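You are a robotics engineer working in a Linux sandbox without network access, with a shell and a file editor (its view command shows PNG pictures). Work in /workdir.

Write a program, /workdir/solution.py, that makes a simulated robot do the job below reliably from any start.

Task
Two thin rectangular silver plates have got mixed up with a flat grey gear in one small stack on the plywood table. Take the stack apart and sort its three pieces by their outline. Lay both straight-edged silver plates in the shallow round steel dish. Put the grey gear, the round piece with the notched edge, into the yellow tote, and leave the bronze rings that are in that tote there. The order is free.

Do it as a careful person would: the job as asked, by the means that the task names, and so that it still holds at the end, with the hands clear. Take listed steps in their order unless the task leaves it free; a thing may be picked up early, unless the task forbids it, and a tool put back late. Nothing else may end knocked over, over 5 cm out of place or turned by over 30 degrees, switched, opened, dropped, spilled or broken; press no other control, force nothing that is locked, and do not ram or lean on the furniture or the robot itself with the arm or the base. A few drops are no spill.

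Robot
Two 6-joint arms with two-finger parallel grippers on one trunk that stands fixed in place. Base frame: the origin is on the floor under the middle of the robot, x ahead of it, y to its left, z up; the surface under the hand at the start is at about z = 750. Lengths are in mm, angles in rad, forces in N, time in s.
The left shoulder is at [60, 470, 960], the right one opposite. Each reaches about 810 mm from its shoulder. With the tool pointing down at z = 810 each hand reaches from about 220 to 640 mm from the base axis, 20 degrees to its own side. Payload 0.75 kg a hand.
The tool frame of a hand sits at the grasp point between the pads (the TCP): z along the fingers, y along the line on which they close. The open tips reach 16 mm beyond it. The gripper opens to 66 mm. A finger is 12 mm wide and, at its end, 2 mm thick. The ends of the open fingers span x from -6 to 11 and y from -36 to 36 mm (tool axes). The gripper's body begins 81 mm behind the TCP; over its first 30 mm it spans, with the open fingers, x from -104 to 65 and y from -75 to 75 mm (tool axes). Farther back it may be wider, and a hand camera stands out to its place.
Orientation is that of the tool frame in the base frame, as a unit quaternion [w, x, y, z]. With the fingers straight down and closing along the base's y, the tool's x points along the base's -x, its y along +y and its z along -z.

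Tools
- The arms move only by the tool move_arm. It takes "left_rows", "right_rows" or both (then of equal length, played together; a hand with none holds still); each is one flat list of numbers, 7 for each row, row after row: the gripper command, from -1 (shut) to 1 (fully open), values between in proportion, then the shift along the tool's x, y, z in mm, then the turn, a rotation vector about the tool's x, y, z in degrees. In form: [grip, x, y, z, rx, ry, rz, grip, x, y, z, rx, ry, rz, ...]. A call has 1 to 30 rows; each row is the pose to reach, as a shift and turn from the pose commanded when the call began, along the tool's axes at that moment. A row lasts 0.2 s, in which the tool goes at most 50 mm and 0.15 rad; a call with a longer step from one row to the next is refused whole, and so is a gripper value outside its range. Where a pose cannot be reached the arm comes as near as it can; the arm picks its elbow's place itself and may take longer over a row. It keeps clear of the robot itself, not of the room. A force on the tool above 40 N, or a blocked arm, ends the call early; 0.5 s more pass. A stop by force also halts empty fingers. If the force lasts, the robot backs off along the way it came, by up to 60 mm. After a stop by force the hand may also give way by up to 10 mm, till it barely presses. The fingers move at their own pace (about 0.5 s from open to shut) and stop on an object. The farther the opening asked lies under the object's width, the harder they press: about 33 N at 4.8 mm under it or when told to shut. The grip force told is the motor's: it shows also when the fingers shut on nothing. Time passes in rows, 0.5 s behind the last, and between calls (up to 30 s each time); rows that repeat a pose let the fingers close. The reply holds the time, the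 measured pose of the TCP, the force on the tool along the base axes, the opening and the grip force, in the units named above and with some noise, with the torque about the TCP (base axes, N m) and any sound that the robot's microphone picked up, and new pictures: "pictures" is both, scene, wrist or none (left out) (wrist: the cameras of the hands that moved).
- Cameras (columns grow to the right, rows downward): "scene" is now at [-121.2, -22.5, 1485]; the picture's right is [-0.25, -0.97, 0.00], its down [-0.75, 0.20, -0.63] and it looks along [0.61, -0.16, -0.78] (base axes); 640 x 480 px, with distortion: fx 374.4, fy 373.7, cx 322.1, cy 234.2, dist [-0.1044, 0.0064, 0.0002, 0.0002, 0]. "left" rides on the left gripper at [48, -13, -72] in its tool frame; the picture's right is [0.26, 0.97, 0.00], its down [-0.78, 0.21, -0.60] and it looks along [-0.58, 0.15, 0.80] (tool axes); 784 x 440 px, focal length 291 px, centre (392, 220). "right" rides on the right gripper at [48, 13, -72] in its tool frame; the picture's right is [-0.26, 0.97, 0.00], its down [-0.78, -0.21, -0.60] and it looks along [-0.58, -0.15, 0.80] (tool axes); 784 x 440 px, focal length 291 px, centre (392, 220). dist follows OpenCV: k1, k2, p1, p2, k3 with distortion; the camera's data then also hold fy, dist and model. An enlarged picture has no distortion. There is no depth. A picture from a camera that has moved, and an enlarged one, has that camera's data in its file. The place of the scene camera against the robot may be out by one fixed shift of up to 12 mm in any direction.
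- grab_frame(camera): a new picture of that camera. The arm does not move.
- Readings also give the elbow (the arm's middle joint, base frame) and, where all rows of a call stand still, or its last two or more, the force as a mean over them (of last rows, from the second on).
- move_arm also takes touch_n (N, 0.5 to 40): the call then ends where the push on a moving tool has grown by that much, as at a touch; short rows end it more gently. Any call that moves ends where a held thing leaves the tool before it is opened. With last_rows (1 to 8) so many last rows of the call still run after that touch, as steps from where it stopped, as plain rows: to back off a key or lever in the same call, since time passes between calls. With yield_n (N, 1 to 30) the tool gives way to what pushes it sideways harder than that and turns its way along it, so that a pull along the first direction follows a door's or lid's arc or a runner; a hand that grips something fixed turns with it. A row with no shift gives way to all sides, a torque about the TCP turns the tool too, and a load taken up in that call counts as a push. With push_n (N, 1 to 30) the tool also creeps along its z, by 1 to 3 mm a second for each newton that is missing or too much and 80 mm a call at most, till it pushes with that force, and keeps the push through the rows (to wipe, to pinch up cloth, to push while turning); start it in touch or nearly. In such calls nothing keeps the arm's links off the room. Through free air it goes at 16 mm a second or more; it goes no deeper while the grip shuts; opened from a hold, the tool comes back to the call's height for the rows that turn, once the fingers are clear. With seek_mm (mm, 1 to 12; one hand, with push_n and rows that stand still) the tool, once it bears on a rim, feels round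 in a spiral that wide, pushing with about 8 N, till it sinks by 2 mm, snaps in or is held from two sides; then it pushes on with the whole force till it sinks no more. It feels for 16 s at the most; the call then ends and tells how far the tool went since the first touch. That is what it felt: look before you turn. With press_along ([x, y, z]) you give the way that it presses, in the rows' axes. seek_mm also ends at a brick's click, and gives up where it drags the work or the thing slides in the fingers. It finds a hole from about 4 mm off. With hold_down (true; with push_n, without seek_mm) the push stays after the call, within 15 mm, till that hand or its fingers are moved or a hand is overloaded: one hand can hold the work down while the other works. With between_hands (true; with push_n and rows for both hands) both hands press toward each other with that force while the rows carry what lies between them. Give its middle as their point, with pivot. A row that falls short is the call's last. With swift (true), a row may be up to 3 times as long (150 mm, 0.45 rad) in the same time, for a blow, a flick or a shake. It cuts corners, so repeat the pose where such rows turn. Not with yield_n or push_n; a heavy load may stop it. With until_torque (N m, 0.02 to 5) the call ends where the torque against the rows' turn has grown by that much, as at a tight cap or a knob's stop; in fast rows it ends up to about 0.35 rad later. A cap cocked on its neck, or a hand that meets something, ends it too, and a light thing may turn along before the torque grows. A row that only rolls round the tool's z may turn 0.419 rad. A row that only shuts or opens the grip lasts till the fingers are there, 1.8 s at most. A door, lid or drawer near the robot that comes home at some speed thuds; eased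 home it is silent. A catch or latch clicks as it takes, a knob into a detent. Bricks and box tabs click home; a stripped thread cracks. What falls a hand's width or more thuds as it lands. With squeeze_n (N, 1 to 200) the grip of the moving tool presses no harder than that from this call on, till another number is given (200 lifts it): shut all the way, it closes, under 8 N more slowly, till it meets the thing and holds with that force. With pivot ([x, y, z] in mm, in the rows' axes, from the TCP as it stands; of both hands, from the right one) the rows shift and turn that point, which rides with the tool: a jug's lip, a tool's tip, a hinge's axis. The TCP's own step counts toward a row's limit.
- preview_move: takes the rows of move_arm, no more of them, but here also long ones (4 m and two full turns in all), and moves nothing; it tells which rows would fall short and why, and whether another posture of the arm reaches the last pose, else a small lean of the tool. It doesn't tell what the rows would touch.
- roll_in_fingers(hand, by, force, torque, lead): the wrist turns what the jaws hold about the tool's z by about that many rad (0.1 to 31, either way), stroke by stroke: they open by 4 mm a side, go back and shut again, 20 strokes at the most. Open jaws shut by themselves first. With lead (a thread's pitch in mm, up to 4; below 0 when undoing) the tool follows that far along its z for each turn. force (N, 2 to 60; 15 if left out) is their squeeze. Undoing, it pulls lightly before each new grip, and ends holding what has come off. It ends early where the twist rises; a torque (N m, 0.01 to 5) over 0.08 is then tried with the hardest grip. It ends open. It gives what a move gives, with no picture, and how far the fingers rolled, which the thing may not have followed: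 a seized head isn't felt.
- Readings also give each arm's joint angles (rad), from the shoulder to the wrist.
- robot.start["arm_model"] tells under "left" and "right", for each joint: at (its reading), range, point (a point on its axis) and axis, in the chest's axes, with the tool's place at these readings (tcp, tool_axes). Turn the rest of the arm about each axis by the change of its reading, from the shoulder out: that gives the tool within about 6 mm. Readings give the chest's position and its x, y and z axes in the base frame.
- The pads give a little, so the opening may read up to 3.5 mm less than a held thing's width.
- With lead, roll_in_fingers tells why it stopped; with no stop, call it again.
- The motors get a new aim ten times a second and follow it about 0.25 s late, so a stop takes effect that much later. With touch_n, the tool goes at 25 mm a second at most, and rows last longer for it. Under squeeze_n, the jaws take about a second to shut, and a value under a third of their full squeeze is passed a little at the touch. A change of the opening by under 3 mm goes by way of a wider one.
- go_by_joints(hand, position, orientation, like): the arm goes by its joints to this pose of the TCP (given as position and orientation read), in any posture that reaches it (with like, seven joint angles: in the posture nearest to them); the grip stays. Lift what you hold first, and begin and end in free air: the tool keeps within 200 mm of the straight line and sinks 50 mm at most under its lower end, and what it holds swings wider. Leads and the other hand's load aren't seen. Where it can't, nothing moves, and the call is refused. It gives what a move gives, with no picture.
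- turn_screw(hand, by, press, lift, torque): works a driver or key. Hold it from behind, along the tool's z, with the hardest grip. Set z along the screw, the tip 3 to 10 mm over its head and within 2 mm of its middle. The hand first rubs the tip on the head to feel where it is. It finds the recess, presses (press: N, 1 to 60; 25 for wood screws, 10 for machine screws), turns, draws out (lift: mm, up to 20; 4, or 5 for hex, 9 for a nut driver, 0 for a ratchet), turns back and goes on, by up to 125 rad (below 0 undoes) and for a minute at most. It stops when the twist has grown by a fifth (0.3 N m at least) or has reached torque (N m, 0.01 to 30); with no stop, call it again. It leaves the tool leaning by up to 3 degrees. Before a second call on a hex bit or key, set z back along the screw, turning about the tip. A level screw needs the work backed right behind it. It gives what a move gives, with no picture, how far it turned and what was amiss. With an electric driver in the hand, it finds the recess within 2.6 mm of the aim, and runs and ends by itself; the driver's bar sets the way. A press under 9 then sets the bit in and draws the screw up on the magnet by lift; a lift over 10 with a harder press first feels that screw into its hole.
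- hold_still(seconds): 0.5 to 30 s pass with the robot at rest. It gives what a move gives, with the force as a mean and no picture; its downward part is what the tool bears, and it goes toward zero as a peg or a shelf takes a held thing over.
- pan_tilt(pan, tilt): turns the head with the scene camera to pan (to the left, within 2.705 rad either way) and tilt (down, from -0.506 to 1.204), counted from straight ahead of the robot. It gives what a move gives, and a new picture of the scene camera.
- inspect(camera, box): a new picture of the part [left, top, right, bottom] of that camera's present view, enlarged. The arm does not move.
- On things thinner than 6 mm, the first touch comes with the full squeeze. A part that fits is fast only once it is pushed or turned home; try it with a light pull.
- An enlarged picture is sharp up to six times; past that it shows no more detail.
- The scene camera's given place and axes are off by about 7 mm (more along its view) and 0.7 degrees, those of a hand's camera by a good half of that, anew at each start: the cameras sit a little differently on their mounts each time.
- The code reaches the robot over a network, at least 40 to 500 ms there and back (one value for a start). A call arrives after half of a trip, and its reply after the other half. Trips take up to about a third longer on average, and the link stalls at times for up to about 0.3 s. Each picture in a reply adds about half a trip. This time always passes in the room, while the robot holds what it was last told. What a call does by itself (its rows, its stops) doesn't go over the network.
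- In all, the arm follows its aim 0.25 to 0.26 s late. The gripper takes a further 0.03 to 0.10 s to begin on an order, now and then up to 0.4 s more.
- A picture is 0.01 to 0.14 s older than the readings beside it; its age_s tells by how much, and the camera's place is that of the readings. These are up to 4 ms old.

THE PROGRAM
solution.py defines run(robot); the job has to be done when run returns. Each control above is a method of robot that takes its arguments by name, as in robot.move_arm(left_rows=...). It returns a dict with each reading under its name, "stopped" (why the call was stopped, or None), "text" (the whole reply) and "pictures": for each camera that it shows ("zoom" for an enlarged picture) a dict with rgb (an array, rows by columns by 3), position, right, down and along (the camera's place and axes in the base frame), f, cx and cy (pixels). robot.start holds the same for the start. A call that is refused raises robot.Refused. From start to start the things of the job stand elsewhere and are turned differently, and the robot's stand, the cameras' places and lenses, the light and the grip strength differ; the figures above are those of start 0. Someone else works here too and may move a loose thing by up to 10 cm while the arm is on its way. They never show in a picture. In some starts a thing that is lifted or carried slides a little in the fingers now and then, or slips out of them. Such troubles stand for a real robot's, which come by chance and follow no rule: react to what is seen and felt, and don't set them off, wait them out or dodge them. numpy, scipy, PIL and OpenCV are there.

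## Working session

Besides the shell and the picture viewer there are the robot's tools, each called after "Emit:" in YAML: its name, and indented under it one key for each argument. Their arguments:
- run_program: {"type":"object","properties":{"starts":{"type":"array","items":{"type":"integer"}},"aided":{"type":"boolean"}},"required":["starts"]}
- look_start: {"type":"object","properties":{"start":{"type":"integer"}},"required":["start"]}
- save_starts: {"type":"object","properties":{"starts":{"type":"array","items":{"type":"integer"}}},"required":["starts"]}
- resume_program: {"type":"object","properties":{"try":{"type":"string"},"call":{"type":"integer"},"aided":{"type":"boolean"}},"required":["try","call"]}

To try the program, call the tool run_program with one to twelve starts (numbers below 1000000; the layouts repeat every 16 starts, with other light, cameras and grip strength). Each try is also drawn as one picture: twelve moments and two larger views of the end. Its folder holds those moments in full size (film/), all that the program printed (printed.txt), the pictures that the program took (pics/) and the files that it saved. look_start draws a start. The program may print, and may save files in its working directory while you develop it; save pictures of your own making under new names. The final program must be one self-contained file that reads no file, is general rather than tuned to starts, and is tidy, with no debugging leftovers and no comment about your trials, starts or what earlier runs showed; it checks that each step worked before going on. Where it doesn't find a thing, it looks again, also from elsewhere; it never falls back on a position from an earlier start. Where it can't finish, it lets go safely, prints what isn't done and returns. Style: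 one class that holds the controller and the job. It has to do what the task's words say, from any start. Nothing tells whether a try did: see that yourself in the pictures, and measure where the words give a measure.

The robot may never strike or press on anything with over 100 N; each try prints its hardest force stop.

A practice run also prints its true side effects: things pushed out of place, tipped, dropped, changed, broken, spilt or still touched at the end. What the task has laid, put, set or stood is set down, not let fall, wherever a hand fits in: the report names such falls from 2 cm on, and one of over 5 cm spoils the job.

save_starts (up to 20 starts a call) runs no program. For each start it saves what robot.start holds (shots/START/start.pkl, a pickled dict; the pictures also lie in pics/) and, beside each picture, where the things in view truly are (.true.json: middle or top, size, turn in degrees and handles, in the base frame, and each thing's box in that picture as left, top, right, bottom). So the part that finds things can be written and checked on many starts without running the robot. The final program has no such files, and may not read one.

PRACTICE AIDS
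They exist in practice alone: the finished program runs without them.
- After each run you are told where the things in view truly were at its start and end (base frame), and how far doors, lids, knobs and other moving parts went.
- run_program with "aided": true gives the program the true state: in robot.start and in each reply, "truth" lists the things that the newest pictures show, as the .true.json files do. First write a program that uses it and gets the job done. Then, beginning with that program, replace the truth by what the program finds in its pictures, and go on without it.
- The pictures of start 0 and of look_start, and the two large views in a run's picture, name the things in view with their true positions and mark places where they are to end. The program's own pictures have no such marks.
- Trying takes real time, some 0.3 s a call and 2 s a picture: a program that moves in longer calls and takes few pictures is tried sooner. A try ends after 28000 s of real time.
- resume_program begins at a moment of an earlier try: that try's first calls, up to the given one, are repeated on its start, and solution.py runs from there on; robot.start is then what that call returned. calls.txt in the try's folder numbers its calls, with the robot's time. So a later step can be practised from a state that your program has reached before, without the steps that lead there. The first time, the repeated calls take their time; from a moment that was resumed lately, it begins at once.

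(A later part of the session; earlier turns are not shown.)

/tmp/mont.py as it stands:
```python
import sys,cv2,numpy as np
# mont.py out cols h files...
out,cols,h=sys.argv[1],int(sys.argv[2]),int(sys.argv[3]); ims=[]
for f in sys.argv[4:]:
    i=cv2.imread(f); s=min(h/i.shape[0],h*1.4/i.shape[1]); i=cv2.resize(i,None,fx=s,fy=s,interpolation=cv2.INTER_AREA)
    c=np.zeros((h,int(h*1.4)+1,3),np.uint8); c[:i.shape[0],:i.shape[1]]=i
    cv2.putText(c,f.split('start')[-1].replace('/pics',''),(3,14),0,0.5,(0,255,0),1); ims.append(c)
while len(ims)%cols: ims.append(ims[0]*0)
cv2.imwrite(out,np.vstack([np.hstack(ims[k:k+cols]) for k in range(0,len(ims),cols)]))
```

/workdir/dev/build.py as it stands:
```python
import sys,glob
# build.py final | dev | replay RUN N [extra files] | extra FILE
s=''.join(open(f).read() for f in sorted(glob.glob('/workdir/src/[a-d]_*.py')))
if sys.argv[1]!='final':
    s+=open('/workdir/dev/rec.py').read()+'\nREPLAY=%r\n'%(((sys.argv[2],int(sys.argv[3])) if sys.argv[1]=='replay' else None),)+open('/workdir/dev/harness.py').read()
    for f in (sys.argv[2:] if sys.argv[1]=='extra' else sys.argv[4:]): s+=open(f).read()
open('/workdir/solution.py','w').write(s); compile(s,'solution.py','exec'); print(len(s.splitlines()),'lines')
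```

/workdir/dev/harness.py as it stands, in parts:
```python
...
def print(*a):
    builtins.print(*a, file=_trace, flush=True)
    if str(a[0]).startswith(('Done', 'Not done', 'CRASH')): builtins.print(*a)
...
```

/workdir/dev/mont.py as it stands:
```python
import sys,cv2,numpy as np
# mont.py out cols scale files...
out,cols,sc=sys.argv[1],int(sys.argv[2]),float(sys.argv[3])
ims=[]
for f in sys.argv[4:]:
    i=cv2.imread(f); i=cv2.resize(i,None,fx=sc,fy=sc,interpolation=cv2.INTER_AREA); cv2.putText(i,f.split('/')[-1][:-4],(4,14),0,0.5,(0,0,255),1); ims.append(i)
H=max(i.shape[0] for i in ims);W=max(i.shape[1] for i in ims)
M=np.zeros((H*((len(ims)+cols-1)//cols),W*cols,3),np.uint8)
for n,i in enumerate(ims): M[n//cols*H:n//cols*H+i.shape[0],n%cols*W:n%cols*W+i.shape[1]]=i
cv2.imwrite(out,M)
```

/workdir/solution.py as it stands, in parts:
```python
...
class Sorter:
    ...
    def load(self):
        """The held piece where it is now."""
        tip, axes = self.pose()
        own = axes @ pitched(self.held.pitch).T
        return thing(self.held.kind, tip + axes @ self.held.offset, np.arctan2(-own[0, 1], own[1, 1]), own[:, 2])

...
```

Emit:
resume_program:
  try: "042_start213"
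  call: 23
  aided: true

```text
start 213: the program ran to its end; ended at 45 s after 2 calls; force stops 0; side effects: plug dish was pushed out of place; lot plate was dropped, not set down; lot plate was let fall 6 cm into its place; picture: runs/044_start213/film.png
truly, at the start (base frame, mm): lot plate middle [290.0, 50.0, 769.0], turned 0.0 degrees; steel parts dish middle [460.0, 137.0, 771.0], turned -105.0 degrees; spur gear middle [290.0, 50.0, 761.0], turned 0.0 degrees; odd parts tote middle [566.0, -89.0, 775.0], turned -54.0 degrees; lot plate middle [290.0, 50.0, 752.0], turned 0.0 degrees; bronze bush middle [502.0, -100.0, 760.0], turned -34.0 degrees; bronze bush middle [542.0, -150.0, 760.0], turned -67.0 degrees; bronze bush middle [545.0, -61.0, 760.0], turned -77.0 degrees; bronze bush middle [587.0, -118.0, 760.0], turned -60.0 degrees; bronze bush middle [594.0, -31.0, 760.0], turned -30.0 degrees; bronze bush middle [628.0, -81.0, 760.0], turned -69.0 degrees; coil bobbin middle [550.0, 280.0, 768.0], turned 0.0 degrees
truly, at the end (base frame, mm): lot plate middle [379.0, 93.0, 752.0], turned -40.0 degrees; steel parts dish middle [517.0, 115.0, 771.0], turned -106.0 degrees; spur gear middle [290.0, 50.0, 761.0], turned 0.0 degrees; odd parts tote middle [566.0, -89.0, 775.0], turned -54.0 degrees; lot plate middle [290.0, 50.0, 752.0], turned 0.0 degrees; coil bobbin middle [550.0, 280.0, 768.0], turned 0.0 degrees; bronze bush middle [545.0, -61.0, 760.0], turned -77.0 degrees; bronze bush middle [594.0, -31.0, 760.0], turned -30.0 degrees; bronze bush middle [502.0, -100.0, 760.0], turned -34.0 degrees; bronze bush middle [628.0, -81.0, 760.0], turned -69.0 degrees; bronze bush middle [587.0, -118.0, 760.0], turned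 -60.0 degrees; bronze bush middle [542.0, -150.0, 760.0], turned -67.0 degrees; brake motor middle [838.0, 140.0, 849.0], turned 179.0 degrees; brake motor middle [837.0, 244.0, 849.0], turned -179.0 degrees; brake motor middle [837.0, 36.0, 849.0], turned 180.0 degrees
_force: 16.1
left_joint angles: [0.705, 0.651, 0.0, 1.414, -0.007, 1.129, 0.471]
left_elbow: [235.6, 321.3, 1162.1]
right_position: [245.1, -423.9, 1055.9]
right_orientation: [0.011, 0.001, 1.0, 0.004]
right_contact_force: [0.7, -0.7, 0.1]
right_wrist_torque: [0.07, 0.09, -0.02]
right_opening: 66.1
right_grasp_force: 0.0
right_joint angles: [0.241, -0.576, 0.0, 2.108, 0.003, 1.587, 0.241]
right
{'name': 'lot plate', 'centre': [379.0, 93.0, 752.0], 'size': [70.0, 36.0, 5.0], 'yaw': -40.0, 'tilt': 0, 'foot_top_z': [750.0, 755.0]}
{'name': 'steel parts dish', 'centre': [517.0, 115.0, 771.0], 'size': [150.0, 146.0, 42.0], 'yaw': -106.0, 'tilt': 0, 'foot_top_z': [750.0, 792.0]}
{'name': 'spur gear', 'centre': [290.0, 50.0, 761.0], 'size': [48.0, 48.0, 12.0], 'yaw': 0.0, 'tilt': 0, 'foot_top_z': [755.0, 767.0]}
{'name': 'odd parts tote', 'centre': [566.0, -89.0, 775.0], 'size': [150.0, 200.0, 50.0], 'yaw': -54.0, 'tilt': 0, 'foot_top_z': [750.0, 800.0]}
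{'name': 'lot plate', 'centre': [290.0, 50.0, 752.0], 'size': [70.0, 36.0, 5.0], 'yaw': 0.0, 'tilt': 0, 'foot_top_z': [750.0, 755.0]}
{'name': 'coil bobbin', 'centre': [550.0, 280.0, 768.0], 'size': [54.0, 54.0, 36.0], 'yaw': 0.0, 'tilt': 0, 'foot_top_z': [750.0, 786.0]}
{'name': 'bronze bush', 'centre': [545.0, -61.0, 760.0], 'size': [28.0, 28.0, 12.0], 'yaw': -77.0, 'tilt': 0, 'foot_top_z': [754.0, 766.0]}
{'name': 'bronze bush', 'centre': [594.0, -31.0, 760.0], 'size': [28.0, 28.0, 12.0], 'yaw': -30.0, 'tilt': 0, 'foot_top_z': [754.0, 766.0]}
{'name': 'bronze bush', 'centre': [502.0, -100.0, 760.0], 'size': [28.0, 28.0, 12.0], 'yaw': -34.0, 'tilt': 0, 'foot_top_z': [754.0, 766.0]}
{'name': 'bronze bush', 'centre': [628.0, -81.0, 760.0], 'size': [28.0, 28.0, 12.0], 'yaw': -69.0, 'tilt': 0, 'foot_top_z': [754.0, 766.0]}
{'name': 'bronze bush', 'centre': [587.0, -118.0, 760.0], 'size': [28.0, 28.0, 12.0], 'yaw': -60.0, 'tilt': 0, 'foot_top_z': [754.0, 766.0]}
{'name': 'bronze bush', 'centre': [542.0, -150.0, 760.0], 'size': [28.0, 28.0, 12.0], 'yaw': -67.0, 'tilt': 0, 'foot_top_z': [754.0, 766.0]}
{'name': 'brake motor', 'centre': [838.0, 140.0, 849.0], 'size': [174.0, 96.0, 99.0], 'yaw': 179.0, 'tilt': 0, 'foot_top_z': [800.0, 899.0]}
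{'name': 'brake motor', 'centre': [837.0, 244.0, 849.0], 'size': [174.0, 96.0, 99.0], 'yaw': -179.0, 'tilt': 0, 'foot_top_z': [800.0, 899.0]}
{'name': 'brake motor', 'centre': [837.0, 36.0, 849.0], 'size': [174.0, 96.0, 99.0], 'yaw': 180.0, 'tilt': 0, 'foot_top_z': [800.0, 899.0]}
```

Emit:
resume_program:
  try: "042_start213"
  call: 24
  aided: true

```text
start 213: the program ran to its end; ended at 48 s after 2 calls; force stops 0; side effects: plug dish was pushed out of place; lot plate was dropped, not set down; lot plate was let fall 6 cm into its place; picture: runs/045_start213/film.png
truly, at the start (base frame, mm): lot plate middle [290.0, 50.0, 769.0], turned 0.0 degrees; steel parts dish middle [460.0, 137.0, 771.0], turned -105.0 degrees; spur gear middle [290.0, 50.0, 761.0], turned 0.0 degrees; odd parts tote middle [566.0, -89.0, 775.0], turned -54.0 degrees; lot plate middle [290.0, 50.0, 752.0], turned 0.0 degrees; bronze bush middle [502.0, -100.0, 760.0], turned -34.0 degrees; bronze bush middle [542.0, -150.0, 760.0], turned -67.0 degrees; bronze bush middle [545.0, -61.0, 760.0], turned -77.0 degrees; bronze bush middle [587.0, -118.0, 760.0], turned -60.0 degrees; bronze bush middle [594.0, -31.0, 760.0], turned -30.0 degrees; bronze bush middle [628.0, -81.0, 760.0], turned -69.0 degrees; coil bobbin middle [550.0, 280.0, 768.0], turned 0.0 degrees
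truly, at the end (base frame, mm): lot plate middle [379.0, 93.0, 752.0], turned -40.0 degrees; steel parts dish middle [517.0, 115.0, 771.0], turned -106.0 degrees; spur gear middle [290.0, 50.0, 761.0], turned 0.0 degrees; odd parts tote middle [566.0, -89.0, 775.0], turned -54.0 degrees; lot plate middle [290.0, 50.0, 752.0], turned 0.0 degrees; coil bobbin middle [550.0, 280.0, 768.0], turned 0.0 degrees; bronze bush middle [545.0, -61.0, 760.0], turned -77.0 degrees; bronze bush middle [594.0, -31.0, 760.0], turned -30.0 degrees; bronze bush middle [502.0, -100.0, 760.0], turned -34.0 degrees; bronze bush middle [628.0, -81.0, 760.0], turned -69.0 degrees; bronze bush middle [587.0, -118.0, 760.0], turned -60.0 degrees; bronze bush middle [542.0, -150.0, 760.0], turned -67.0 degrees; brake motor middle [838.0, 140.0, 849.0], turned 179.0 degrees; brake motor middle [837.0, 244.0, 849.0], turned -179.0 degrees; brake motor middle [837.0, 36.0, 849.0], turned 180.0 degrees
rce: 0.1
left_joint angles: [0.709, 0.613, 0.0, 1.395, -0.007, 1.204, 0.482]
left_elbow: [229.6, 325.3, 1170.1]
right_position: [245.1, -423.9, 1055.8]
right_orientation: [0.011, 0.001, 1.0, 0.004]
right_contact_force: [0.5, -0.7, -0.2]
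right_wrist_torque: [0.07, 0.08, -0.02]
right_opening: 66.1
right_grasp_force: 0.0
right_joint angles: [0.241, -0.576, 0.0, 2.108, 0.003, 1.587, 0.241]
right_el
{'name': 'lot plate', 'centre': [379.0, 93.0, 752.0], 'size': [70.0, 36.0, 5.0], 'yaw': -40.0, 'tilt': 0, 'foot_top_z': [750.0, 755.0]}
{'name': 'steel parts dish', 'centre': [517.0, 115.0, 771.0], 'size': [150.0, 146.0, 42.0], 'yaw': -106.0, 'tilt': 0, 'foot_top_z': [750.0, 792.0]}
{'name': 'spur gear', 'centre': [290.0, 50.0, 761.0], 'size': [48.0, 48.0, 12.0], 'yaw': 0.0, 'tilt': 0, 'foot_top_z': [755.0, 767.0]}
{'name': 'odd parts tote', 'centre': [566.0, -89.0, 775.0], 'size': [150.0, 200.0, 50.0], 'yaw': -54.0, 'tilt': 0, 'foot_top_z': [750.0, 800.0]}
{'name': 'lot plate', 'centre': [290.0, 50.0, 752.0], 'size': [70.0, 36.0, 5.0], 'yaw': 0.0, 'tilt': 0, 'foot_top_z': [750.0, 755.0]}
{'name': 'coil bobbin', 'centre': [550.0, 280.0, 768.0], 'size': [54.0, 54.0, 36.0], 'yaw': 0.0, 'tilt': 0, 'foot_top_z': [750.0, 786.0]}
{'name': 'bronze bush', 'centre': [545.0, -61.0, 760.0], 'size': [28.0, 28.0, 12.0], 'yaw': -77.0, 'tilt': 0, 'foot_top_z': [754.0, 766.0]}
{'name': 'bronze bush', 'centre': [594.0, -31.0, 760.0], 'size': [28.0, 28.0, 12.0], 'yaw': -30.0, 'tilt': 0, 'foot_top_z': [754.0, 766.0]}
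{'name': 'bronze bush', 'centre': [502.0, -100.0, 760.0], 'size': [28.0, 28.0, 12.0], 'yaw': -34.0, 'tilt': 0, 'foot_top_z': [754.0, 766.0]}
{'name': 'bronze bush', 'centre': [628.0, -81.0, 760.0], 'size': [28.0, 28.0, 12.0], 'yaw': -69.0, 'tilt': 0, 'foot_top_z': [754.0, 766.0]}
{'name': 'bronze bush', 'centre': [587.0, -118.0, 760.0], 'size': [28.0, 28.0, 12.0], 'yaw': -60.0, 'tilt': 0, 'foot_top_z': [754.0, 766.0]}
{'name': 'bronze bush', 'centre': [542.0, -150.0, 760.0], 'size': [28.0, 28.0, 12.0], 'yaw': -67.0, 'tilt': 0, 'foot_top_z': [754.0, 766.0]}
{'name': 'brake motor', 'centre': [838.0, 140.0, 849.0], 'size': [174.0, 96.0, 99.0], 'yaw': 179.0, 'tilt': 0, 'foot_top_z': [800.0, 899.0]}
{'name': 'brake motor', 'centre': [837.0, 244.0, 849.0], 'size': [174.0, 96.0, 99.0], 'yaw': -179.0, 'tilt': 0, 'foot_top_z': [800.0, 899.0]}
{'name': 'brake motor', 'centre': [837.0, 36.0, 849.0], 'size': [174.0, 96.0, 99.0], 'yaw': 180.0, 'tilt': 0, 'foot_top_z': [800.0, 899.0]}
```

```bash
cd /workdir; cp solution_final_v3.py solution.py; ls runs | tail -5
```

```text
042_start218
042_start219
043_start213
044_start213
045_start213
```

```bash
cd /workdir; head -c 1500 runs/044_start213/printed.txt; echo; ls runs/044_start213/film runs/044_start213/pics; python3 /tmp/mont.py m0.png 2 440 runs/043_start213/pics/*left.png runs/044_start213/pics/*left.png; cat dev/harness.py | head -80
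```

```text
{'time': 43.8, 'left_position': [428.8, 157.6, 821.4], 'left_orientation': [-0.019, 0.118, 0.993, 0.016], 'left_opening': 0.0, 'left_contact_force': [11.6, -10.4, -1.1], 'stopped': 'stopped in row 13 (left hand): the held thing left the tool; the commanded pose is now the measured one'}
time: 43.8
left_position: [428.8, 157.6, 821.4]
left_orientation: [-0.019, 0.118, 0.993, 0.016]
left_contact_force: [11.6, -10.4, -1.1]
left_wrist_torque: [0.33, 0.21, -0.08]
left_opening: 0.0
left_grasp_force: 16.1
left_joint angles: [0.705, 0.651, 0.0, 1.414, -0.007, 1.129, 0.471]
left_elbow: [235.6, 321.3, 1162.1]
right_position: [245.1, -423.9, 1055.9]
right_orientation: [0.011, 0.001, 1.0, 0.004]
right_contact_force: [0.7, -0.7, 0.1]
right_wrist_torque: [0.07, 0.09, -0.02]
right_opening: 66.1
right_grasp_force: 0.0
right_joint angles: [0.241, -0.576, 0.0, 2.108, 0.003, 1.587, 0.241]
right
{'name': 'lot plate', 'centre': [379.0, 93.0, 752.0], 'size': [70.0, 36.0, 5.0], 'yaw': -40.0, 'tilt': 0, 'foot_top_z': [750.0, 755.0]}
{'name': 'steel parts dish', 'centre': [517.0, 115.0, 771.0], 'size': [150.0, 146.0, 42.0], 'yaw': -106.0, 'tilt': 0, 'foot_top_z': [750.0, 792.0]}
{'name': 'spur gear', 'centre': [290.0, 50.0, 761.0], 'size': [48.0, 48.0, 12.0], 'yaw': 0.0, 'tilt': 0, 'foot_top_z': [755.0, 767.0]}
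{'name': 'odd parts tote', 'centre': [566.0, -89.0, 775.0], 'size': [150.0, 200.0, 50.0], 'yaw': -54.0, 'tilt': 0, 'foot_top_z': [750.0, 800.0]}
{'name': 'lot plate', 'centre': [290.0, 50.0, 7
runs/044_start213/film:
00_38s.png
01_38s.png
02_44s.png
03_44s.png
04_44s.png
05_44s.png
06_44s.png
07_44s.png
08_44s.png
09_44s.png
10_45s.png
11_45s.png

runs/044_start213/pics:
033_scene.json
033_scene.png
034_left.json
034_left.png


# ======== development harness
import builtins
_trace = open('trace.txt', 'w')
def print(*a):
    builtins.print(*a, file=_trace, flush=True)
    if str(a[0]).startswith(('Done', 'Not done', 'CRASH')): builtins.print(*a)
def _instrument():
    np.set_printoptions(precision=1, suppress=True, linewidth=220)
    def short(x):
        if isinstance(x, SimpleNamespace):
            if hasattr(x, 'shoulder'): return x.name
            if hasattr(x, 'top'): return f"<{x.kind} {x.top} y{np.degrees(x.yaw):.0f} t{np.degrees(np.arccos(min(x.up[2],1))):.0f} s{x.score:.2f}>"
            if hasattr(x, 'cost'):
                a = x.axes
                return f"<plan c{x.cost:.1f} {x.tip} y{np.degrees(np.arctan2(-a[0,1],a[1,1])):.0f} t{np.degrees(np.arccos(min(-a[2,2],1))):.0f} " + " ".join(f"{k}={float(getattr(x,k)):.2f}" for k in ('opening','back','pitch','room') if hasattr(x,k)) + ">"
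        if isinstance(x, dict): return 'view'
        if isinstance(x, (list, tuple)): return '[' + ', '.join(map(short, x)) + ']'
        if isinstance(x, np.ndarray): return str(x) if x.ndim == 1 else 'A'
        if isinstance(x, float): return f'{x:.1f}'
        return str(x)
    depth = [0]; stack = []
    def wrapm(name, after=None, quiet=False):
        f = getattr(Sorter, name)
        def g(self, *a, **k):
            depth[0] += 1; stack.append(name); a0 = short(a)
            try: r = f(self, *a, **k)
            finally: depth[0] -= 1; stack.pop()
            extra = after(self, a, r) if after else ''
            if not quiet: print(f"{self.state['time']:6.1f} #{len(self.robot.log)} {name} {a0} -> {short(r)} {extra}")
            return r
        setattr(Sorter, name, g)
    def keep(self, a, v):
        self.robot.views.append((([s for s in stack if s != 'close_up'] or ['-'])[-1], {k: v[k] for k in ('rgb', 'f', 'centre', 'eye', 'axes')}, len(self.robot.log)))
    wrapm('picture', keep, True)
    wrapm('move', lambda s, a, r: f"err {s.pose()[0]-a[0]} F {s.state[s.arm.name+'_contact_force']} o {s.opening()}")
    wrapm('feel_down', lambda s, a, r: f"tip {s.pose()[0]} F {s.state[s.arm.name+'_contact_force']}")
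    wrapm('jaws', lambda s, a, r: f"o {s.opening()}")
    wrapm('survey', lambda s, a, r: short([t for t in s.things if t.kind not in ('deck', 'ring')]) + f" rings {len(s.known('ring'))} laid {[len(v) for v in s.laid.values()]}")
    wrapm('calibrate', lambda s, a, r: f"{s.arm.mount_shift} {s.arm.calibrated}")
    wrapm('sight_piece', lambda s, a, r: f"droop {np.degrees(turn_of(s.arm.droop))} all {short(s.known('plate','gear'))}")
    wrapm('measure_load', lambda s, a, r: f"{s.held.offset} {np.degrees(s.held.pitch):.0f}")
    wrapm('look_into', lambda s, a, r: short(a[0]) + short([t for t in s.within(a[0]) if t.kind != 'ring']) + f" rings {len(s.known('ring'))}")
    for n in ('hand_pieces', 'plan_grasp', 'plan_placing', 'regain', 'search', 'track_neighbours', 'put_on_table', 'overview', 'slide_clear'): wrapm(n)
    if hasattr(Sorter, 'dev_hook'): Sorter.dev_hook()


def run(robot):
    import traceback
    _instrument()
    now = dict(robot.start)
    robot = Replay(robot, *REPLAY) if REPLAY else Recorder(robot)
    robot.views = []
    try:
        sorter = Sorter(robot)
        if REPLAY and REPLAY[1] == 0: sorter.state.update(now)
        sorter.sort()
    except Exception: print('CRASH', traceback.format_exc())
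    finally: robot.save(robot.views)
```

View /workdir/runs/044_start213/film.png

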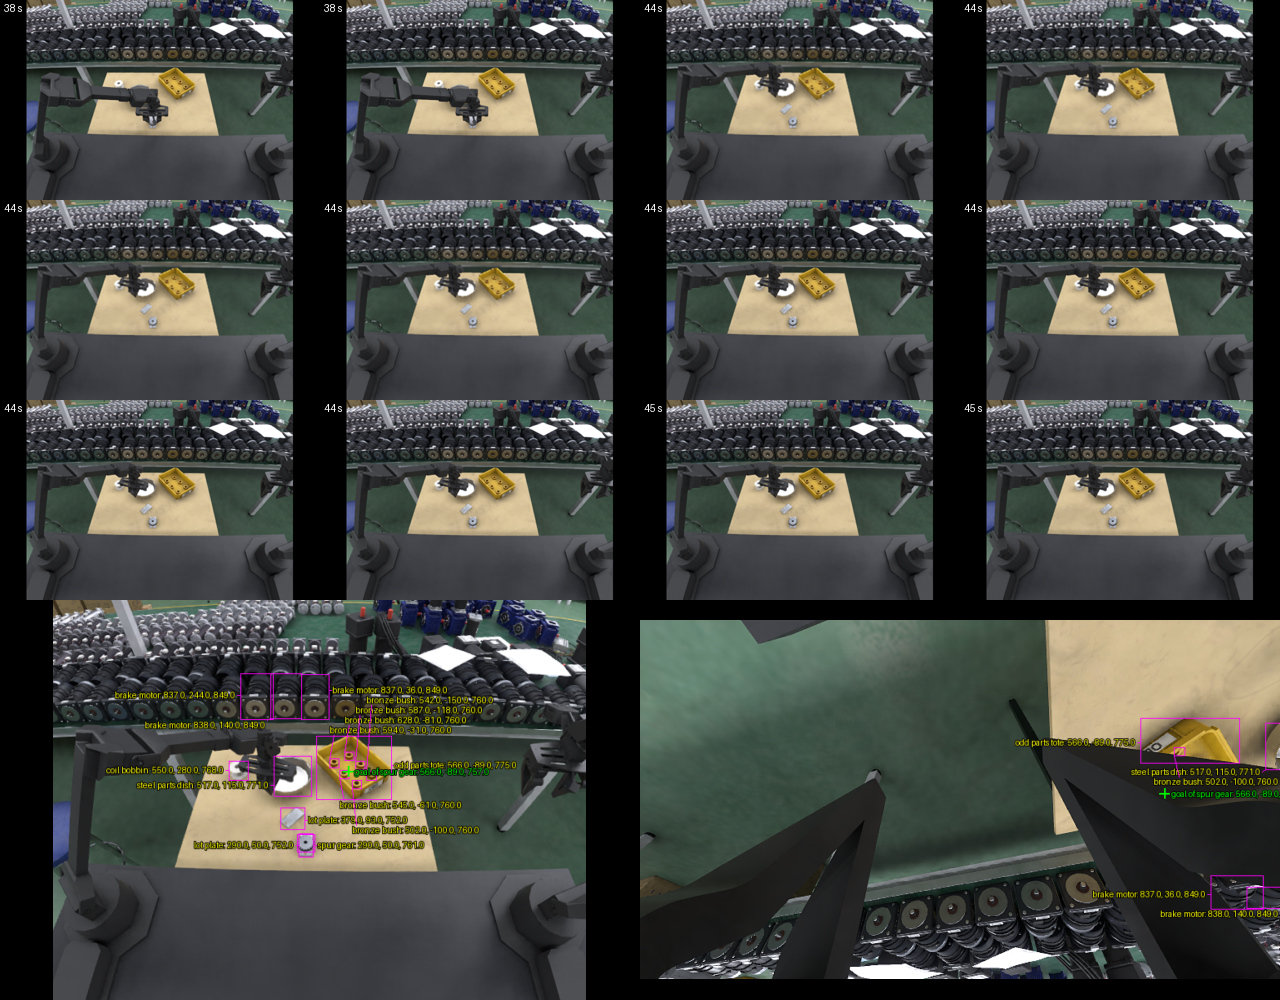

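```bash
cd /workdir; python3 dev/build.py dev; wc -l solution.py; cat dev/rec.py | head -70
```

```text
1481 lines
1481 solution.py


def _pack(rgb): return cv2.imencode('.jpg', rgb[..., ::-1], [cv2.IMWRITE_JPEG_QUALITY, 96, cv2.IMWRITE_JPEG_SAMPLING_FACTOR, cv2.IMWRITE_JPEG_SAMPLING_FACTOR_444])[1].tobytes()
def _unpack(b): return np.ascontiguousarray(cv2.imdecode(np.frombuffer(b, np.uint8), 1)[..., ::-1]) if isinstance(b, bytes) else b


class Recorder:
    def __init__(s, robot):
        s.robot = robot; s.start = robot.start; s.Refused = robot.Refused; s.log = []
    def __getattr__(s, name):
        def call(**kw):
            r = getattr(s.robot, name)(**kw); s.log.append((name, kw, r)); return r
        return call
    def save(s, views):
        import pickle
        done = {}
        def pack(v):
            if id(v['rgb']) not in done: done[id(v['rgb'])] = _pack(v['rgb'])
            return {**v, 'rgb': done[id(v['rgb'])]}
        log = [(n, kw, {**r, 'pictures': {k: pack(p) for k, p in (r.get('pictures') or {}).items()}}) for n, kw, r in s.log]
        pickle.dump((s.start, log, [(t, pack(v), n) for t, v, n in views]), open('log.pkl', 'wb'))


class Replay(Recorder):
    """Feeds the first n logged replies of an earlier try to the program, then goes on with the real robot."""
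    def __init__(s, robot, run, n):
        import pickle
        s.robot = robot; s.Refused = getattr(robot, 'Refused', ValueError); s.log = []
        s.start, old, _ = pickle.load(open(f'/workdir/runs/{run}/log.pkl', 'rb')); s.old = old[:n]
    def __getattr__(s, name):
        def call(**kw):
            if len(s.log) < len(s.old):
                e = s.old[len(s.log)]; assert e[0] == name, (len(s.log), e[0], name)
                r = {**e[2], 'pictures': {k: {**p, 'rgb': _unpack(p['rgb'])} for k, p in e[2]['pictures'].items()}}
            else: r = getattr(s.robot, name)(**kw)
            s.log.append((name, kw, r)); return r
        return call
```

Emit:
run_program:
  starts: [213]

```text
start 213: the program ran to its end; ended at 213 s after 108 calls; force stops 0; side effects: none; picture: runs/046_start213/film.png
truly, at the start (base frame, mm): lot plate middle [290.0, 50.0, 769.0], turned 0.0 degrees; steel parts dish middle [460.0, 137.0, 771.0], turned -105.0 degrees; spur gear middle [290.0, 50.0, 761.0], turned 0.0 degrees; odd parts tote middle [566.0, -89.0, 775.0], turned -54.0 degrees; lot plate middle [290.0, 50.0, 752.0], turned 0.0 degrees; bronze bush middle [502.0, -100.0, 760.0], turned -34.0 degrees; bronze bush middle [542.0, -150.0, 760.0], turned -67.0 degrees; bronze bush middle [545.0, -61.0, 760.0], turned -77.0 degrees; bronze bush middle [587.0, -118.0, 760.0], turned -60.0 degrees; bronze bush middle [594.0, -31.0, 760.0], turned -30.0 degrees; bronze bush middle [628.0, -81.0, 760.0], turned -69.0 degrees; coil bobbin middle [550.0, 280.0, 768.0], turned 0.0 degrees
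truly, at the end (base frame, mm): lot plate middle [452.0, 115.0, 766.0], turned -14.0 degrees; steel parts dish middle [460.0, 137.0, 771.0], turned -105.0 degrees; spur gear middle [546.0, -104.0, 760.0], turned 33.0 degrees; odd parts tote middle [565.0, -87.0, 775.0], turned -54.0 degrees; lot plate middle [467.0, 158.0, 766.0], turned -16.0 degrees; coil bobbin middle [550.0, 280.0, 768.0], turned 0.0 degrees
Done: all three pieces are sorted.
```

```bash
cd /workdir; sed -n 1,40p runs/046_start213/trace.txt | grep -a 'move\|measure_load\|plan_placing' | cut -c1-200; python3 - <<'E'
import pickle, numpy as np
np.set_printoptions(precision=1,suppress=True,linewidth=200)
s,log,v=pickle.load(open('runs/046_start213/log.pkl','rb'))
for i in (21,22):
    n,kw,r=log[i]; print(i+1,n,r['time'],r['left_position'])
rows=np.reshape(log[22][1]['left_rows'],(-1,7)); print(rows)
open('/tmp/rows213.txt','w').write(repr(rows.round(3).tolist()))
E
cat > /tmp/mkprobe.py <<'E'
import sys
k=int(sys.argv[1])
open('/workdir/solution.py','w').write(f'''
ROWS={open('/tmp/rows213.txt').read()}
def run(robot):
    r = robot.move_arm(left_rows=[v for row in ROWS[:{k}] for v in row], pictures="both")
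    print(r["time"], r["left_position"], r["left_opening"], r["left_grasp_force"], r["left_contact_force"], r["stopped"])
    for t in r.get("truth", []):
        if "plate" in t["name"] or "dish" in t["name"]: print(t)
''')
E
python3 /tmp/mkprobe.py 30
```

```text
   4.6 #2 move [[ 249.8  422.9 1034.9], A, 35] -> None err [-2.9 -0.9  6.7] F [9.1, -3.8, 6.2] o 65.9
   9.3 #4 move [[ 249.8 -423.1 1034.9], A, 35] -> None err [-2.9 -0.   5.9] F [11.3, 4.2, 5.7] o 66.1
  20.8 #11 move [[267.6  42.6 840. ], A, 30] -> None err [-0.1  0.8 -1. ] F [-7.5, 17.3, -0.9] o 65.9
  25.2 #14 move [[271.1  59.2 803.4], A, 8] -> None err [ 1.8  1.5 -2.8] F [1.9, -4.5, 5.3] o 52.1
  27.9 #16 move [[271.6  59.2 780.5], A, 8] -> None err [-1.5  2.4 -1.5] F [-1.1, 3.8, 5.2] o 52.1
  30.8 #18 move [[272.   59.4 760.2], A, 5] -> None err [-0.3 -0.2 -1.1] F [-0.6, 1.8, 6.2] o 52.1
  36.2 #20 move [[271.5  59.2 788.7], A, 5] -> None err [ 1.5 -4.8  1.4] F [2.9, -4.0, -9.2] o 34.9
  36.2 #21 measure_load [] -> None [-25.8  -0.2 -10.9] -0
  36.2 #21 plan_placing [<dish [467.8 144.7 792. ] y-1 t0 s0.86>] -> <plan c5.4 [436.8 130.2 763.5] y-14 t0 room=6.25> 
  39.2 #22 move [[273.   54.4 808. ], A, 6] -> None err [ 0.4 -1.1  0.4] F [-1.6, 0.8, -8.7] o 34.9
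  42.8 #23 move [[436.8 130.2 808. ], A, 18] -> None err [-0.7  0.2  0.7] F [-15.8, 14.0, 1.1] o 34.9
  42.8 #24 measure_load [] -> None [-26.1  -0.1 -10.4] -1
  42.8 #25 plan_placing [<dish [463.5 144.  792. ] y1 t0 s0.86>] -> <plan c2.5 [435.  129.3 763.6] y-14 t1 room=7.77> 
  46.9 #26 move [[435.  129.3 785.6], A, 6] -> None err [-0.6 -0.4 -1.5] F [3.1, -1.2, 3.9] o 34.9
  46.9 #27 plan_placing [<dish [463.6 144.3 792. ] y3 t0 s0.86>] -> <plan c2.4 [432.2 129.7 763.6] y-14 t1 room=5.95> 
  50.3 #28 move [[432.2 129.7 766.6], A, 5] -> None err [ 0.1 -1.  -0.3] F [4.0, -3.5, 4.6] o 34.9
  57.9 #32 move [[431.9 129.1 775.6], A, 4] -> None err [-0.  -0.3 -1.2] F [-2.3, 2.1, -9.2] o 43.3
22 move_arm 39.2 [274.9, 52.7, 824.4]
23 move_arm 42.8 [437.9, 129.5, 824.7]
[[  -1.    -4.2    2.1    0.1   -0.    -0.     0.1]
 [  -1.    -9.1    9.3   18.3   -2.     1.     0.8]
 [  -1.   -19.7   14.1   18.5   -1.8    1.3    1.7]
 [  -1.   -34.7   21.    18.7   -1.8    1.4    3. ]
 [  -1.   -52.4   29.1   19.    -1.8    1.6    4.6]
 [  -1.   -71.8   38.    19.3   -1.8    1.7    6.3]
 [  -1.   -91.8   47.2   19.5   -1.8    1.9    8.1]
 [  -1.  -111.1   56.1   19.8   -1.7    2.1    9.9]
 [  -1.  -128.7   64.3   20.    -1.7    2.2   11.5]
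 [  -1.  -143.6   71.2   20.2   -1.7    2.3   12.8]
 [  -1.  -154.9   76.4   20.3   -1.7    2.4   13.8]
 [  -1.  -162.    79.7   20.4   -1.6    2.5   14.5]
 [  -1.  -164.4   80.8   20.4   -1.6    2.5   14.7]
 [  -1.  -164.4   80.8   20.4   -1.6    2.5   14.7]]
```

Emit:
resume_program:
  try: "042_start213"
  call: 22
  aided: true

```text
start 213: the program ran to its end; ended at 44 s after 1 calls; force stops 0; side effects: lot plate was dropped, not set down; lot plate was let fall 5 cm into its place; picture: runs/047_start213/film.png
truly, at the start (base frame, mm): lot plate middle [290.0, 50.0, 769.0], turned 0.0 degrees; steel parts dish middle [460.0, 137.0, 771.0], turned -105.0 degrees; spur gear middle [290.0, 50.0, 761.0], turned 0.0 degrees; odd parts tote middle [566.0, -89.0, 775.0], turned -54.0 degrees; lot plate middle [290.0, 50.0, 752.0], turned 0.0 degrees; bronze bush middle [502.0, -100.0, 760.0], turned -34.0 degrees; bronze bush middle [542.0, -150.0, 760.0], turned -67.0 degrees; bronze bush middle [545.0, -61.0, 760.0], turned -77.0 degrees; bronze bush middle [587.0, -118.0, 760.0], turned -60.0 degrees; bronze bush middle [594.0, -31.0, 760.0], turned -30.0 degrees; bronze bush middle [628.0, -81.0, 760.0], turned -69.0 degrees; coil bobbin middle [550.0, 280.0, 768.0], turned 0.0 degrees
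truly, at the end (base frame, mm): lot plate middle [380.0, 69.0, 752.0], turned -24.0 degrees; steel parts dish middle [460.0, 137.0, 771.0], turned -105.0 degrees; spur gear middle [290.0, 50.0, 761.0], turned 0.0 degrees; odd parts tote middle [566.0, -89.0, 775.0], turned -54.0 degrees; lot plate middle [290.0, 50.0, 752.0], turned 0.0 degrees; coil bobbin middle [550.0, 280.0, 768.0], turned 0.0 degrees; bronze bush middle [545.0, -61.0, 760.0], turned -77.0 degrees; bronze bush middle [594.0, -31.0, 760.0], turned -30.0 degrees; bronze bush middle [502.0, -100.0, 760.0], turned -34.0 degrees; bronze bush middle [628.0, -81.0, 760.0], turned -69.0 degrees; bronze bush middle [587.0, -118.0, 760.0], turned -60.0 degrees; bronze bush middle [542.0, -150.0, 760.0], turned -67.0 degrees; brake motor middle [838.0, 140.0, 849.0], turned 179.0 degrees; brake motor middle [837.0, 36.0, 849.0], turned 180.0 degrees; brake motor middle [837.0, 244.0, 849.0], turned -179.0 degrees
43.9 [429.7, 125.7, 822.6] 0.2 14.7 [10.8, -9.9, 0.9] stopped in row 13 (left hand): the held thing left the tool; the commanded pose is now the measured one
{'name': 'lot plate', 'centre': [380.0, 69.0, 752.0], 'size': [70.0, 36.0, 5.0], 'yaw': -24.0, 'tilt': 180, 'foot_top_z': [750.0, 755.0]}
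{'name': 'steel parts dish', 'centre': [460.0, 137.0, 771.0], 'size': [150.0, 146.0, 42.0], 'yaw': -105.0, 'tilt': 0, 'foot_top_z': [750.0, 792.0]}
{'name': 'lot plate', 'centre': [290.0, 50.0, 752.0], 'size': [70.0, 36.0, 5.0], 'yaw': 0.0, 'tilt': 0, 'foot_top_z': [750.0, 755.0]}
```

```bash
cd /workdir; python3 - <<'E'
import numpy as np
rows=np.array(eval(open('/tmp/rows213.txt').read()))
u=(rows[:,1]/rows[-1,1])
rows[:,2]+=32*u
open('/tmp/rows213.txt','w').write(repr(rows.round(3).tolist()))
E
python3 /tmp/mkprobe.py 30
```

```text
(no output)
```

Emit:
resume_program:
  try: "042_start213"
  call: 22
  aided: true

```text
start 213: the program ran to its end; ended at 44 s after 1 calls; force stops 0; side effects: none; picture: runs/048_start213/film.png
truly, at the start (base frame, mm): lot plate middle [290.0, 50.0, 769.0], turned 0.0 degrees; steel parts dish middle [460.0, 137.0, 771.0], turned -105.0 degrees; spur gear middle [290.0, 50.0, 761.0], turned 0.0 degrees; odd parts tote middle [566.0, -89.0, 775.0], turned -54.0 degrees; lot plate middle [290.0, 50.0, 752.0], turned 0.0 degrees; bronze bush middle [502.0, -100.0, 760.0], turned -34.0 degrees; bronze bush middle [542.0, -150.0, 760.0], turned -67.0 degrees; bronze bush middle [545.0, -61.0, 760.0], turned -77.0 degrees; bronze bush middle [587.0, -118.0, 760.0], turned -60.0 degrees; bronze bush middle [594.0, -31.0, 760.0], turned -30.0 degrees; bronze bush middle [628.0, -81.0, 760.0], turned -69.0 degrees; coil bobbin middle [550.0, 280.0, 768.0], turned 0.0 degrees
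truly, at the end (base frame, mm): lot plate middle [342.0, 125.0, 752.0], turned -49.0 degrees; steel parts dish middle [460.0, 137.0, 771.0], turned -105.0 degrees; spur gear middle [290.0, 50.0, 761.0], turned 0.0 degrees; odd parts tote middle [566.0, -89.0, 775.0], turned -54.0 degrees; lot plate middle [290.0, 50.0, 752.0], turned 0.0 degrees; coil bobbin middle [550.0, 280.0, 768.0], turned 0.0 degrees; bronze bush middle [545.0, -61.0, 760.0], turned -77.0 degrees; bronze bush middle [594.0, -31.0, 760.0], turned -30.0 degrees; bronze bush middle [502.0, -100.0, 760.0], turned -34.0 degrees; bronze bush middle [628.0, -81.0, 760.0], turned -69.0 degrees; bronze bush middle [587.0, -118.0, 760.0], turned -60.0 degrees; bronze bush middle [542.0, -150.0, 760.0], turned -67.0 degrees; brake motor middle [838.0, 140.0, 849.0], turned 179.0 degrees; brake motor middle [837.0, 244.0, 849.0], turned -179.0 degrees; brake motor middle [837.0, 36.0, 849.0], turned 180.0 degrees
43.8 [429.4, 154.3, 823.4] 0.2 14.7 [9.0, -7.9, 0.5] stopped in row 13 (left hand): the held thing left the tool; the commanded pose is now the measured one
{'name': 'lot plate', 'centre': [342.0, 125.0, 752.0], 'size': [70.0, 36.0, 5.0], 'yaw': -49.0, 'tilt': 0, 'foot_top_z': [750.0, 755.0]}
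{'name': 'steel parts dish', 'centre': [460.0, 137.0, 771.0], 'size': [150.0, 146.0, 42.0], 'yaw': -105.0, 'tilt': 0, 'foot_top_z': [750.0, 792.0]}
{'name': 'lot plate', 'centre': [290.0, 50.0, 752.0], 'size': [70.0, 36.0, 5.0], 'yaw': 0.0, 'tilt': 0, 'foot_top_z': [750.0, 755.0]}
```

```bash
cd /workdir; python3 /tmp/mkprobe.py 5
```

```text
(no output)
```

Emit:
resume_program:
  try: "042_start213"
  call: 22
  aided: true

```text
start 213: the program ran to its end; ended at 43 s after 1 calls; force stops 0; side effects: lot plate is still touched; picture: runs/049_start213/film.png
truly, at the start (base frame, mm): lot plate middle [290.0, 50.0, 769.0], turned 0.0 degrees; steel parts dish middle [460.0, 137.0, 771.0], turned -105.0 degrees; spur gear middle [290.0, 50.0, 761.0], turned 0.0 degrees; odd parts tote middle [566.0, -89.0, 775.0], turned -54.0 degrees; lot plate middle [290.0, 50.0, 752.0], turned 0.0 degrees; bronze bush middle [502.0, -100.0, 760.0], turned -34.0 degrees; bronze bush middle [542.0, -150.0, 760.0], turned -67.0 degrees; bronze bush middle [545.0, -61.0, 760.0], turned -77.0 degrees; bronze bush middle [587.0, -118.0, 760.0], turned -60.0 degrees; bronze bush middle [594.0, -31.0, 760.0], turned -30.0 degrees; bronze bush middle [628.0, -81.0, 760.0], turned -69.0 degrees; coil bobbin middle [550.0, 280.0, 768.0], turned 0.0 degrees
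truly, at the end (base frame, mm): lot plate middle [346.0, 79.0, 817.0], turned -5.0 degrees; steel parts dish middle [460.0, 137.0, 771.0], turned -105.0 degrees; spur gear middle [290.0, 50.0, 761.0], turned 0.0 degrees; odd parts tote middle [566.0, -89.0, 775.0], turned -54.0 degrees; lot plate middle [290.0, 50.0, 752.0], turned 0.0 degrees; bronze bush middle [502.0, -100.0, 760.0], turned -34.0 degrees; bronze bush middle [545.0, -61.0, 760.0], turned -77.0 degrees; bronze bush middle [594.0, -31.0, 760.0], turned -30.0 degrees; coil bobbin middle [550.0, 280.0, 768.0], turned 0.0 degrees; bronze bush middle [542.0, -150.0, 760.0], turned -67.0 degrees; bronze bush middle [587.0, -118.0, 760.0], turned -60.0 degrees; bronze bush middle [628.0, -81.0, 760.0], turned -69.0 degrees
42.3 [327.6, 88.6, 823.1] 35.0 20.3 [-5.6, 6.8, 1.3] None
{'name': 'lot plate', 'centre': [346.0, 79.0, 817.0], 'size': [70.0, 36.0, 5.0], 'yaw': -5.0, 'tilt': 0, 'foot_top_z': [814.0, 820.0]}
{'name': 'steel parts dish', 'centre': [460.0, 137.0, 771.0], 'size': [150.0, 146.0, 42.0], 'yaw': -105.0, 'tilt': 0, 'foot_top_z': [750.0, 792.0]}
{'name': 'lot plate', 'centre': [290.0, 50.0, 752.0], 'size': [70.0, 36.0, 5.0], 'yaw': 0.0, 'tilt': 0, 'foot_top_z': [750.0, 755.0]}
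```

```bash
cd /workdir; python3 /tmp/mkprobe.py 7
```

```text
(no output)
```

Emit:
resume_program:
  try: "042_start213"
  call: 22
  aided: true

```text
start 213: the program ran to its end; ended at 43 s after 1 calls; force stops 0; side effects: lot plate was let fall 5 cm into its place; picture: runs/050_start213/film.png
truly, at the start (base frame, mm): lot plate middle [290.0, 50.0, 769.0], turned 0.0 degrees; steel parts dish middle [460.0, 137.0, 771.0], turned -105.0 degrees; spur gear middle [290.0, 50.0, 761.0], turned 0.0 degrees; odd parts tote middle [566.0, -89.0, 775.0], turned -54.0 degrees; lot plate middle [290.0, 50.0, 752.0], turned 0.0 degrees; bronze bush middle [502.0, -100.0, 760.0], turned -34.0 degrees; bronze bush middle [542.0, -150.0, 760.0], turned -67.0 degrees; bronze bush middle [545.0, -61.0, 760.0], turned -77.0 degrees; bronze bush middle [587.0, -118.0, 760.0], turned -60.0 degrees; bronze bush middle [594.0, -31.0, 760.0], turned -30.0 degrees; bronze bush middle [628.0, -81.0, 760.0], turned -69.0 degrees; coil bobbin middle [550.0, 280.0, 768.0], turned 0.0 degrees
truly, at the end (base frame, mm): lot plate middle [352.0, 93.0, 752.0], turned -57.0 degrees; steel parts dish middle [460.0, 137.0, 771.0], turned -105.0 degrees; spur gear middle [290.0, 50.0, 761.0], turned 0.0 degrees; odd parts tote middle [566.0, -89.0, 775.0], turned -54.0 degrees; lot plate middle [290.0, 50.0, 752.0], turned 0.0 degrees; bronze bush middle [545.0, -61.0, 760.0], turned -77.0 degrees; bronze bush middle [502.0, -100.0, 760.0], turned -34.0 degrees; coil bobbin middle [550.0, 280.0, 768.0], turned 0.0 degrees; bronze bush middle [594.0, -31.0, 760.0], turned -30.0 degrees; bronze bush middle [542.0, -150.0, 760.0], turned -67.0 degrees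; bronze bush middle [587.0, -118.0, 760.0], turned -60.0 degrees; bronze bush middle [628.0, -81.0, 760.0], turned -69.0 degrees
42.7 [364.7, 116.1, 823.3] 26.1 0.0 [-11.5, 12.4, 1.9] None
{'name': 'lot plate', 'centre': [354.0, 95.0, 756.0], 'size': [70.0, 36.0, 5.0], 'yaw': -62.0, 'tilt': 3, 'foot_top_z': [752.0, 761.0]}
{'name': 'steel parts dish', 'centre': [460.0, 137.0, 771.0], 'size': [150.0, 146.0, 42.0], 'yaw': -105.0, 'tilt': 0, 'foot_top_z': [750.0, 792.0]}
{'name': 'lot plate', 'centre': [290.0, 50.0, 752.0], 'size': [70.0, 36.0, 5.0], 'yaw': 0.0, 'tilt': 0, 'foot_top_z': [750.0, 755.0]}
```

```bash
cd /workdir; cp solution_final_v3.py solution.py; cat dev/slips.py | head -40
```

```text
import pickle,glob,sys,numpy as np
np.set_printoptions(precision=0,suppress=True,linewidth=200)
for f in sorted(glob.glob('/workdir/runs/*/log.pkl')):
    if (len(sys.argv)>1 and not any(a in f for a in sys.argv[1:])): continue
    try: st,log,views=pickle.load(open(f,'rb'))
    except Exception as e: print(f,'bad'); continue
    grip=None
    for i,(n,kw,r) in enumerate(log):
        for h in ('left','right'):
            rows=kw.get(h+'_rows')
            if rows and rows[0]==-1 and r.get(h+'_opening',0)>20 and (grip is None or grip[3]!=h or grip[4]): grip=[i,r['time'],np.array(r[h+'_position']),h,False,r[h+'_opening']]
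            if rows and rows[0]>-1 and grip: grip[4]=True
        if r.get('stopped'):
            h=grip[3] if grip else 'left'
            print(f.split('/')[-2],i+1,r['stopped'][:90],'| dt %.1f'%(r['time']-grip[1]) if grip else '', 'from',grip[2] if grip else '','at',np.array(r[h+'_position']),'w',grip[5] if grip else '')
```

```bash
cd /workdir; cat > /tmp/mkprobe.py <<'E'
import sys
k=int(sys.argv[1]); g=2*float(sys.argv[2])/66-1
open('/workdir/solution.py','w').write(f'''
ROWS={open('/tmp/rows213.txt').read()}
def run(robot):
    r = robot.move_arm(left_rows=[v for row in ROWS[:{k}] for v in [{g}]+row[1:]], pictures="none")
    print(r["time"], r["left_position"], r["left_opening"], r["left_grasp_force"], r["left_contact_force"], r["stopped"])
    print([l for l in r["text"].splitlines() if "sound" in l or "heard" in l])
''')
E
python3 /tmp/mkprobe.py 30 27
```

```text
(no output)
```

Emit:
resume_program:
  try: "042_start213"
  call: 22

```text
start 213: the program ran to its end; ended at 44 s after 1 calls; force stops 0; side effects: none; picture: runs/051_start213/film.png
truly, at the start (base frame, mm): lot plate middle [290.0, 50.0, 769.0], turned 0.0 degrees; steel parts dish middle [460.0, 137.0, 771.0], turned -105.0 degrees; spur gear middle [290.0, 50.0, 761.0], turned 0.0 degrees; odd parts tote middle [566.0, -89.0, 775.0], turned -54.0 degrees; lot plate middle [290.0, 50.0, 752.0], turned 0.0 degrees; bronze bush middle [502.0, -100.0, 760.0], turned -34.0 degrees; bronze bush middle [542.0, -150.0, 760.0], turned -67.0 degrees; bronze bush middle [545.0, -61.0, 760.0], turned -77.0 degrees; bronze bush middle [587.0, -118.0, 760.0], turned -60.0 degrees; bronze bush middle [594.0, -31.0, 760.0], turned -30.0 degrees; bronze bush middle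 [628.0, -81.0, 760.0], turned -69.0 degrees; coil bobbin middle [550.0, 280.0, 768.0], turned 0.0 degrees
truly, at the end (base frame, mm): lot plate middle [342.0, 125.0, 752.0], turned -49.0 degrees; steel parts dish middle [460.0, 137.0, 771.0], turned -105.0 degrees; spur gear middle [290.0, 50.0, 761.0], turned 0.0 degrees; odd parts tote middle [566.0, -89.0, 775.0], turned -54.0 degrees; lot plate middle [290.0, 50.0, 752.0], turned 0.0 degrees; coil bobbin middle [550.0, 280.0, 768.0], turned 0.0 degrees; bronze bush middle [545.0, -61.0, 760.0], turned -77.0 degrees; bronze bush middle [594.0, -31.0, 760.0], turned -30.0 degrees; bronze bush middle [502.0, -100.0, 760.0], turned -34.0 degrees; bronze bush middle [628.0, -81.0, 760.0], turned -69.0 degrees; bronze bush middle [587.0, -118.0, 760.0], turned -60.0 degrees; bronze bush middle [542.0, -150.0, 760.0], turned -67.0 degrees; brake motor middle [838.0, 140.0, 849.0], turned 179.0 degrees; brake motor middle [837.0, 244.0, 849.0], turned -179.0 degrees; brake motor middle [837.0, 36.0, 849.0], turned 180.0 degrees
43.8 [428.6, 154.4, 823.3] 27.3 0.0 [9.7, -8.5, 1.0] stopped in row 13 (left hand): the held thing left the tool; the commanded pose is now the measured one
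[]
```

```bash
cd /workdir; cat > /tmp/mkprobe.py <<'E'
import sys, numpy as np
k=int(sys.argv[1]); dy=float(sys.argv[2]); dz=float(sys.argv[3]); dx=float(sys.argv[4]) if len(sys.argv)>4 else 0
rows=np.array(eval(open('/tmp/rows213.txt').read()))
u=(rows[:,1]/rows[-1,1]); rows[:,2]+=dy*u; rows[1:,3]+=dz; rows[:,1]-=dx*u
open('/workdir/solution.py','w').write(f'''
ROWS={rows.round(3).tolist()}
def run(robot):
    r = robot.move_arm(left_rows=[v for row in ROWS[:{k}] for v in row], pictures="none")
    print(r["time"], r["left_position"], r["left_orientation"], r["left_opening"], r["stopped"])
''')
E
python3 /tmp/mkprobe.py 30 3.3 2
```

```text
(no output)
```

Emit:
resume_program:
  try: "042_start213"
  call: 22

```text
start 213: the program ran to its end; ended at 44 s after 1 calls; force stops 0; side effects: lot plate was dropped, not set down; lot plate was let fall 5 cm into its place; picture: runs/052_start213/film.png
truly, at the start (base frame, mm): lot plate middle [290.0, 50.0, 769.0], turned 0.0 degrees; steel parts dish middle [460.0, 137.0, 771.0], turned -105.0 degrees; spur gear middle [290.0, 50.0, 761.0], turned 0.0 degrees; odd parts tote middle [566.0, -89.0, 775.0], turned -54.0 degrees; lot plate middle [290.0, 50.0, 752.0], turned 0.0 degrees; bronze bush middle [502.0, -100.0, 760.0], turned -34.0 degrees; bronze bush middle [542.0, -150.0, 760.0], turned -67.0 degrees; bronze bush middle [545.0, -61.0, 760.0], turned -77.0 degrees; bronze bush middle [587.0, -118.0, 760.0], turned -60.0 degrees; bronze bush middle [594.0, -31.0, 760.0], turned -30.0 degrees; bronze bush middle [628.0, -81.0, 760.0], turned -69.0 degrees; coil bobbin middle [550.0, 280.0, 768.0], turned 0.0 degrees
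truly, at the end (base frame, mm): lot plate middle [359.0, 91.0, 752.0], turned -34.0 degrees; steel parts dish middle [460.0, 137.0, 771.0], turned -105.0 degrees; spur gear middle [290.0, 50.0, 761.0], turned 0.0 degrees; odd parts tote middle [566.0, -89.0, 775.0], turned -54.0 degrees; lot plate middle [290.0, 50.0, 752.0], turned 0.0 degrees; coil bobbin middle [550.0, 280.0, 768.0], turned 0.0 degrees; bronze bush middle [545.0, -61.0, 760.0], turned -77.0 degrees; bronze bush middle [594.0, -31.0, 760.0], turned -30.0 degrees; bronze bush middle [502.0, -100.0, 760.0], turned -34.0 degrees; bronze bush middle [628.0, -81.0, 760.0], turned -69.0 degrees; bronze bush middle [587.0, -118.0, 760.0], turned -60.0 degrees; bronze bush middle [542.0, -150.0, 760.0], turned -67.0 degrees; brake motor middle [838.0, 140.0, 849.0], turned 179.0 degrees; brake motor middle [837.0, 244.0, 849.0], turned -179.0 degrees; brake motor middle [837.0, 36.0, 849.0], turned 180.0 degrees
43.8 [428.6, 158.3, 820.5] [-0.02, 0.12, 0.992, 0.018] 0.2 stopped in row 13 (left hand): the held thing left the tool; the commanded pose is now the measured one
```

```bash
cd /workdir; python3 /tmp/mkprobe.py 30 3.3 1 -0.6
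```

```text
(no output)
```

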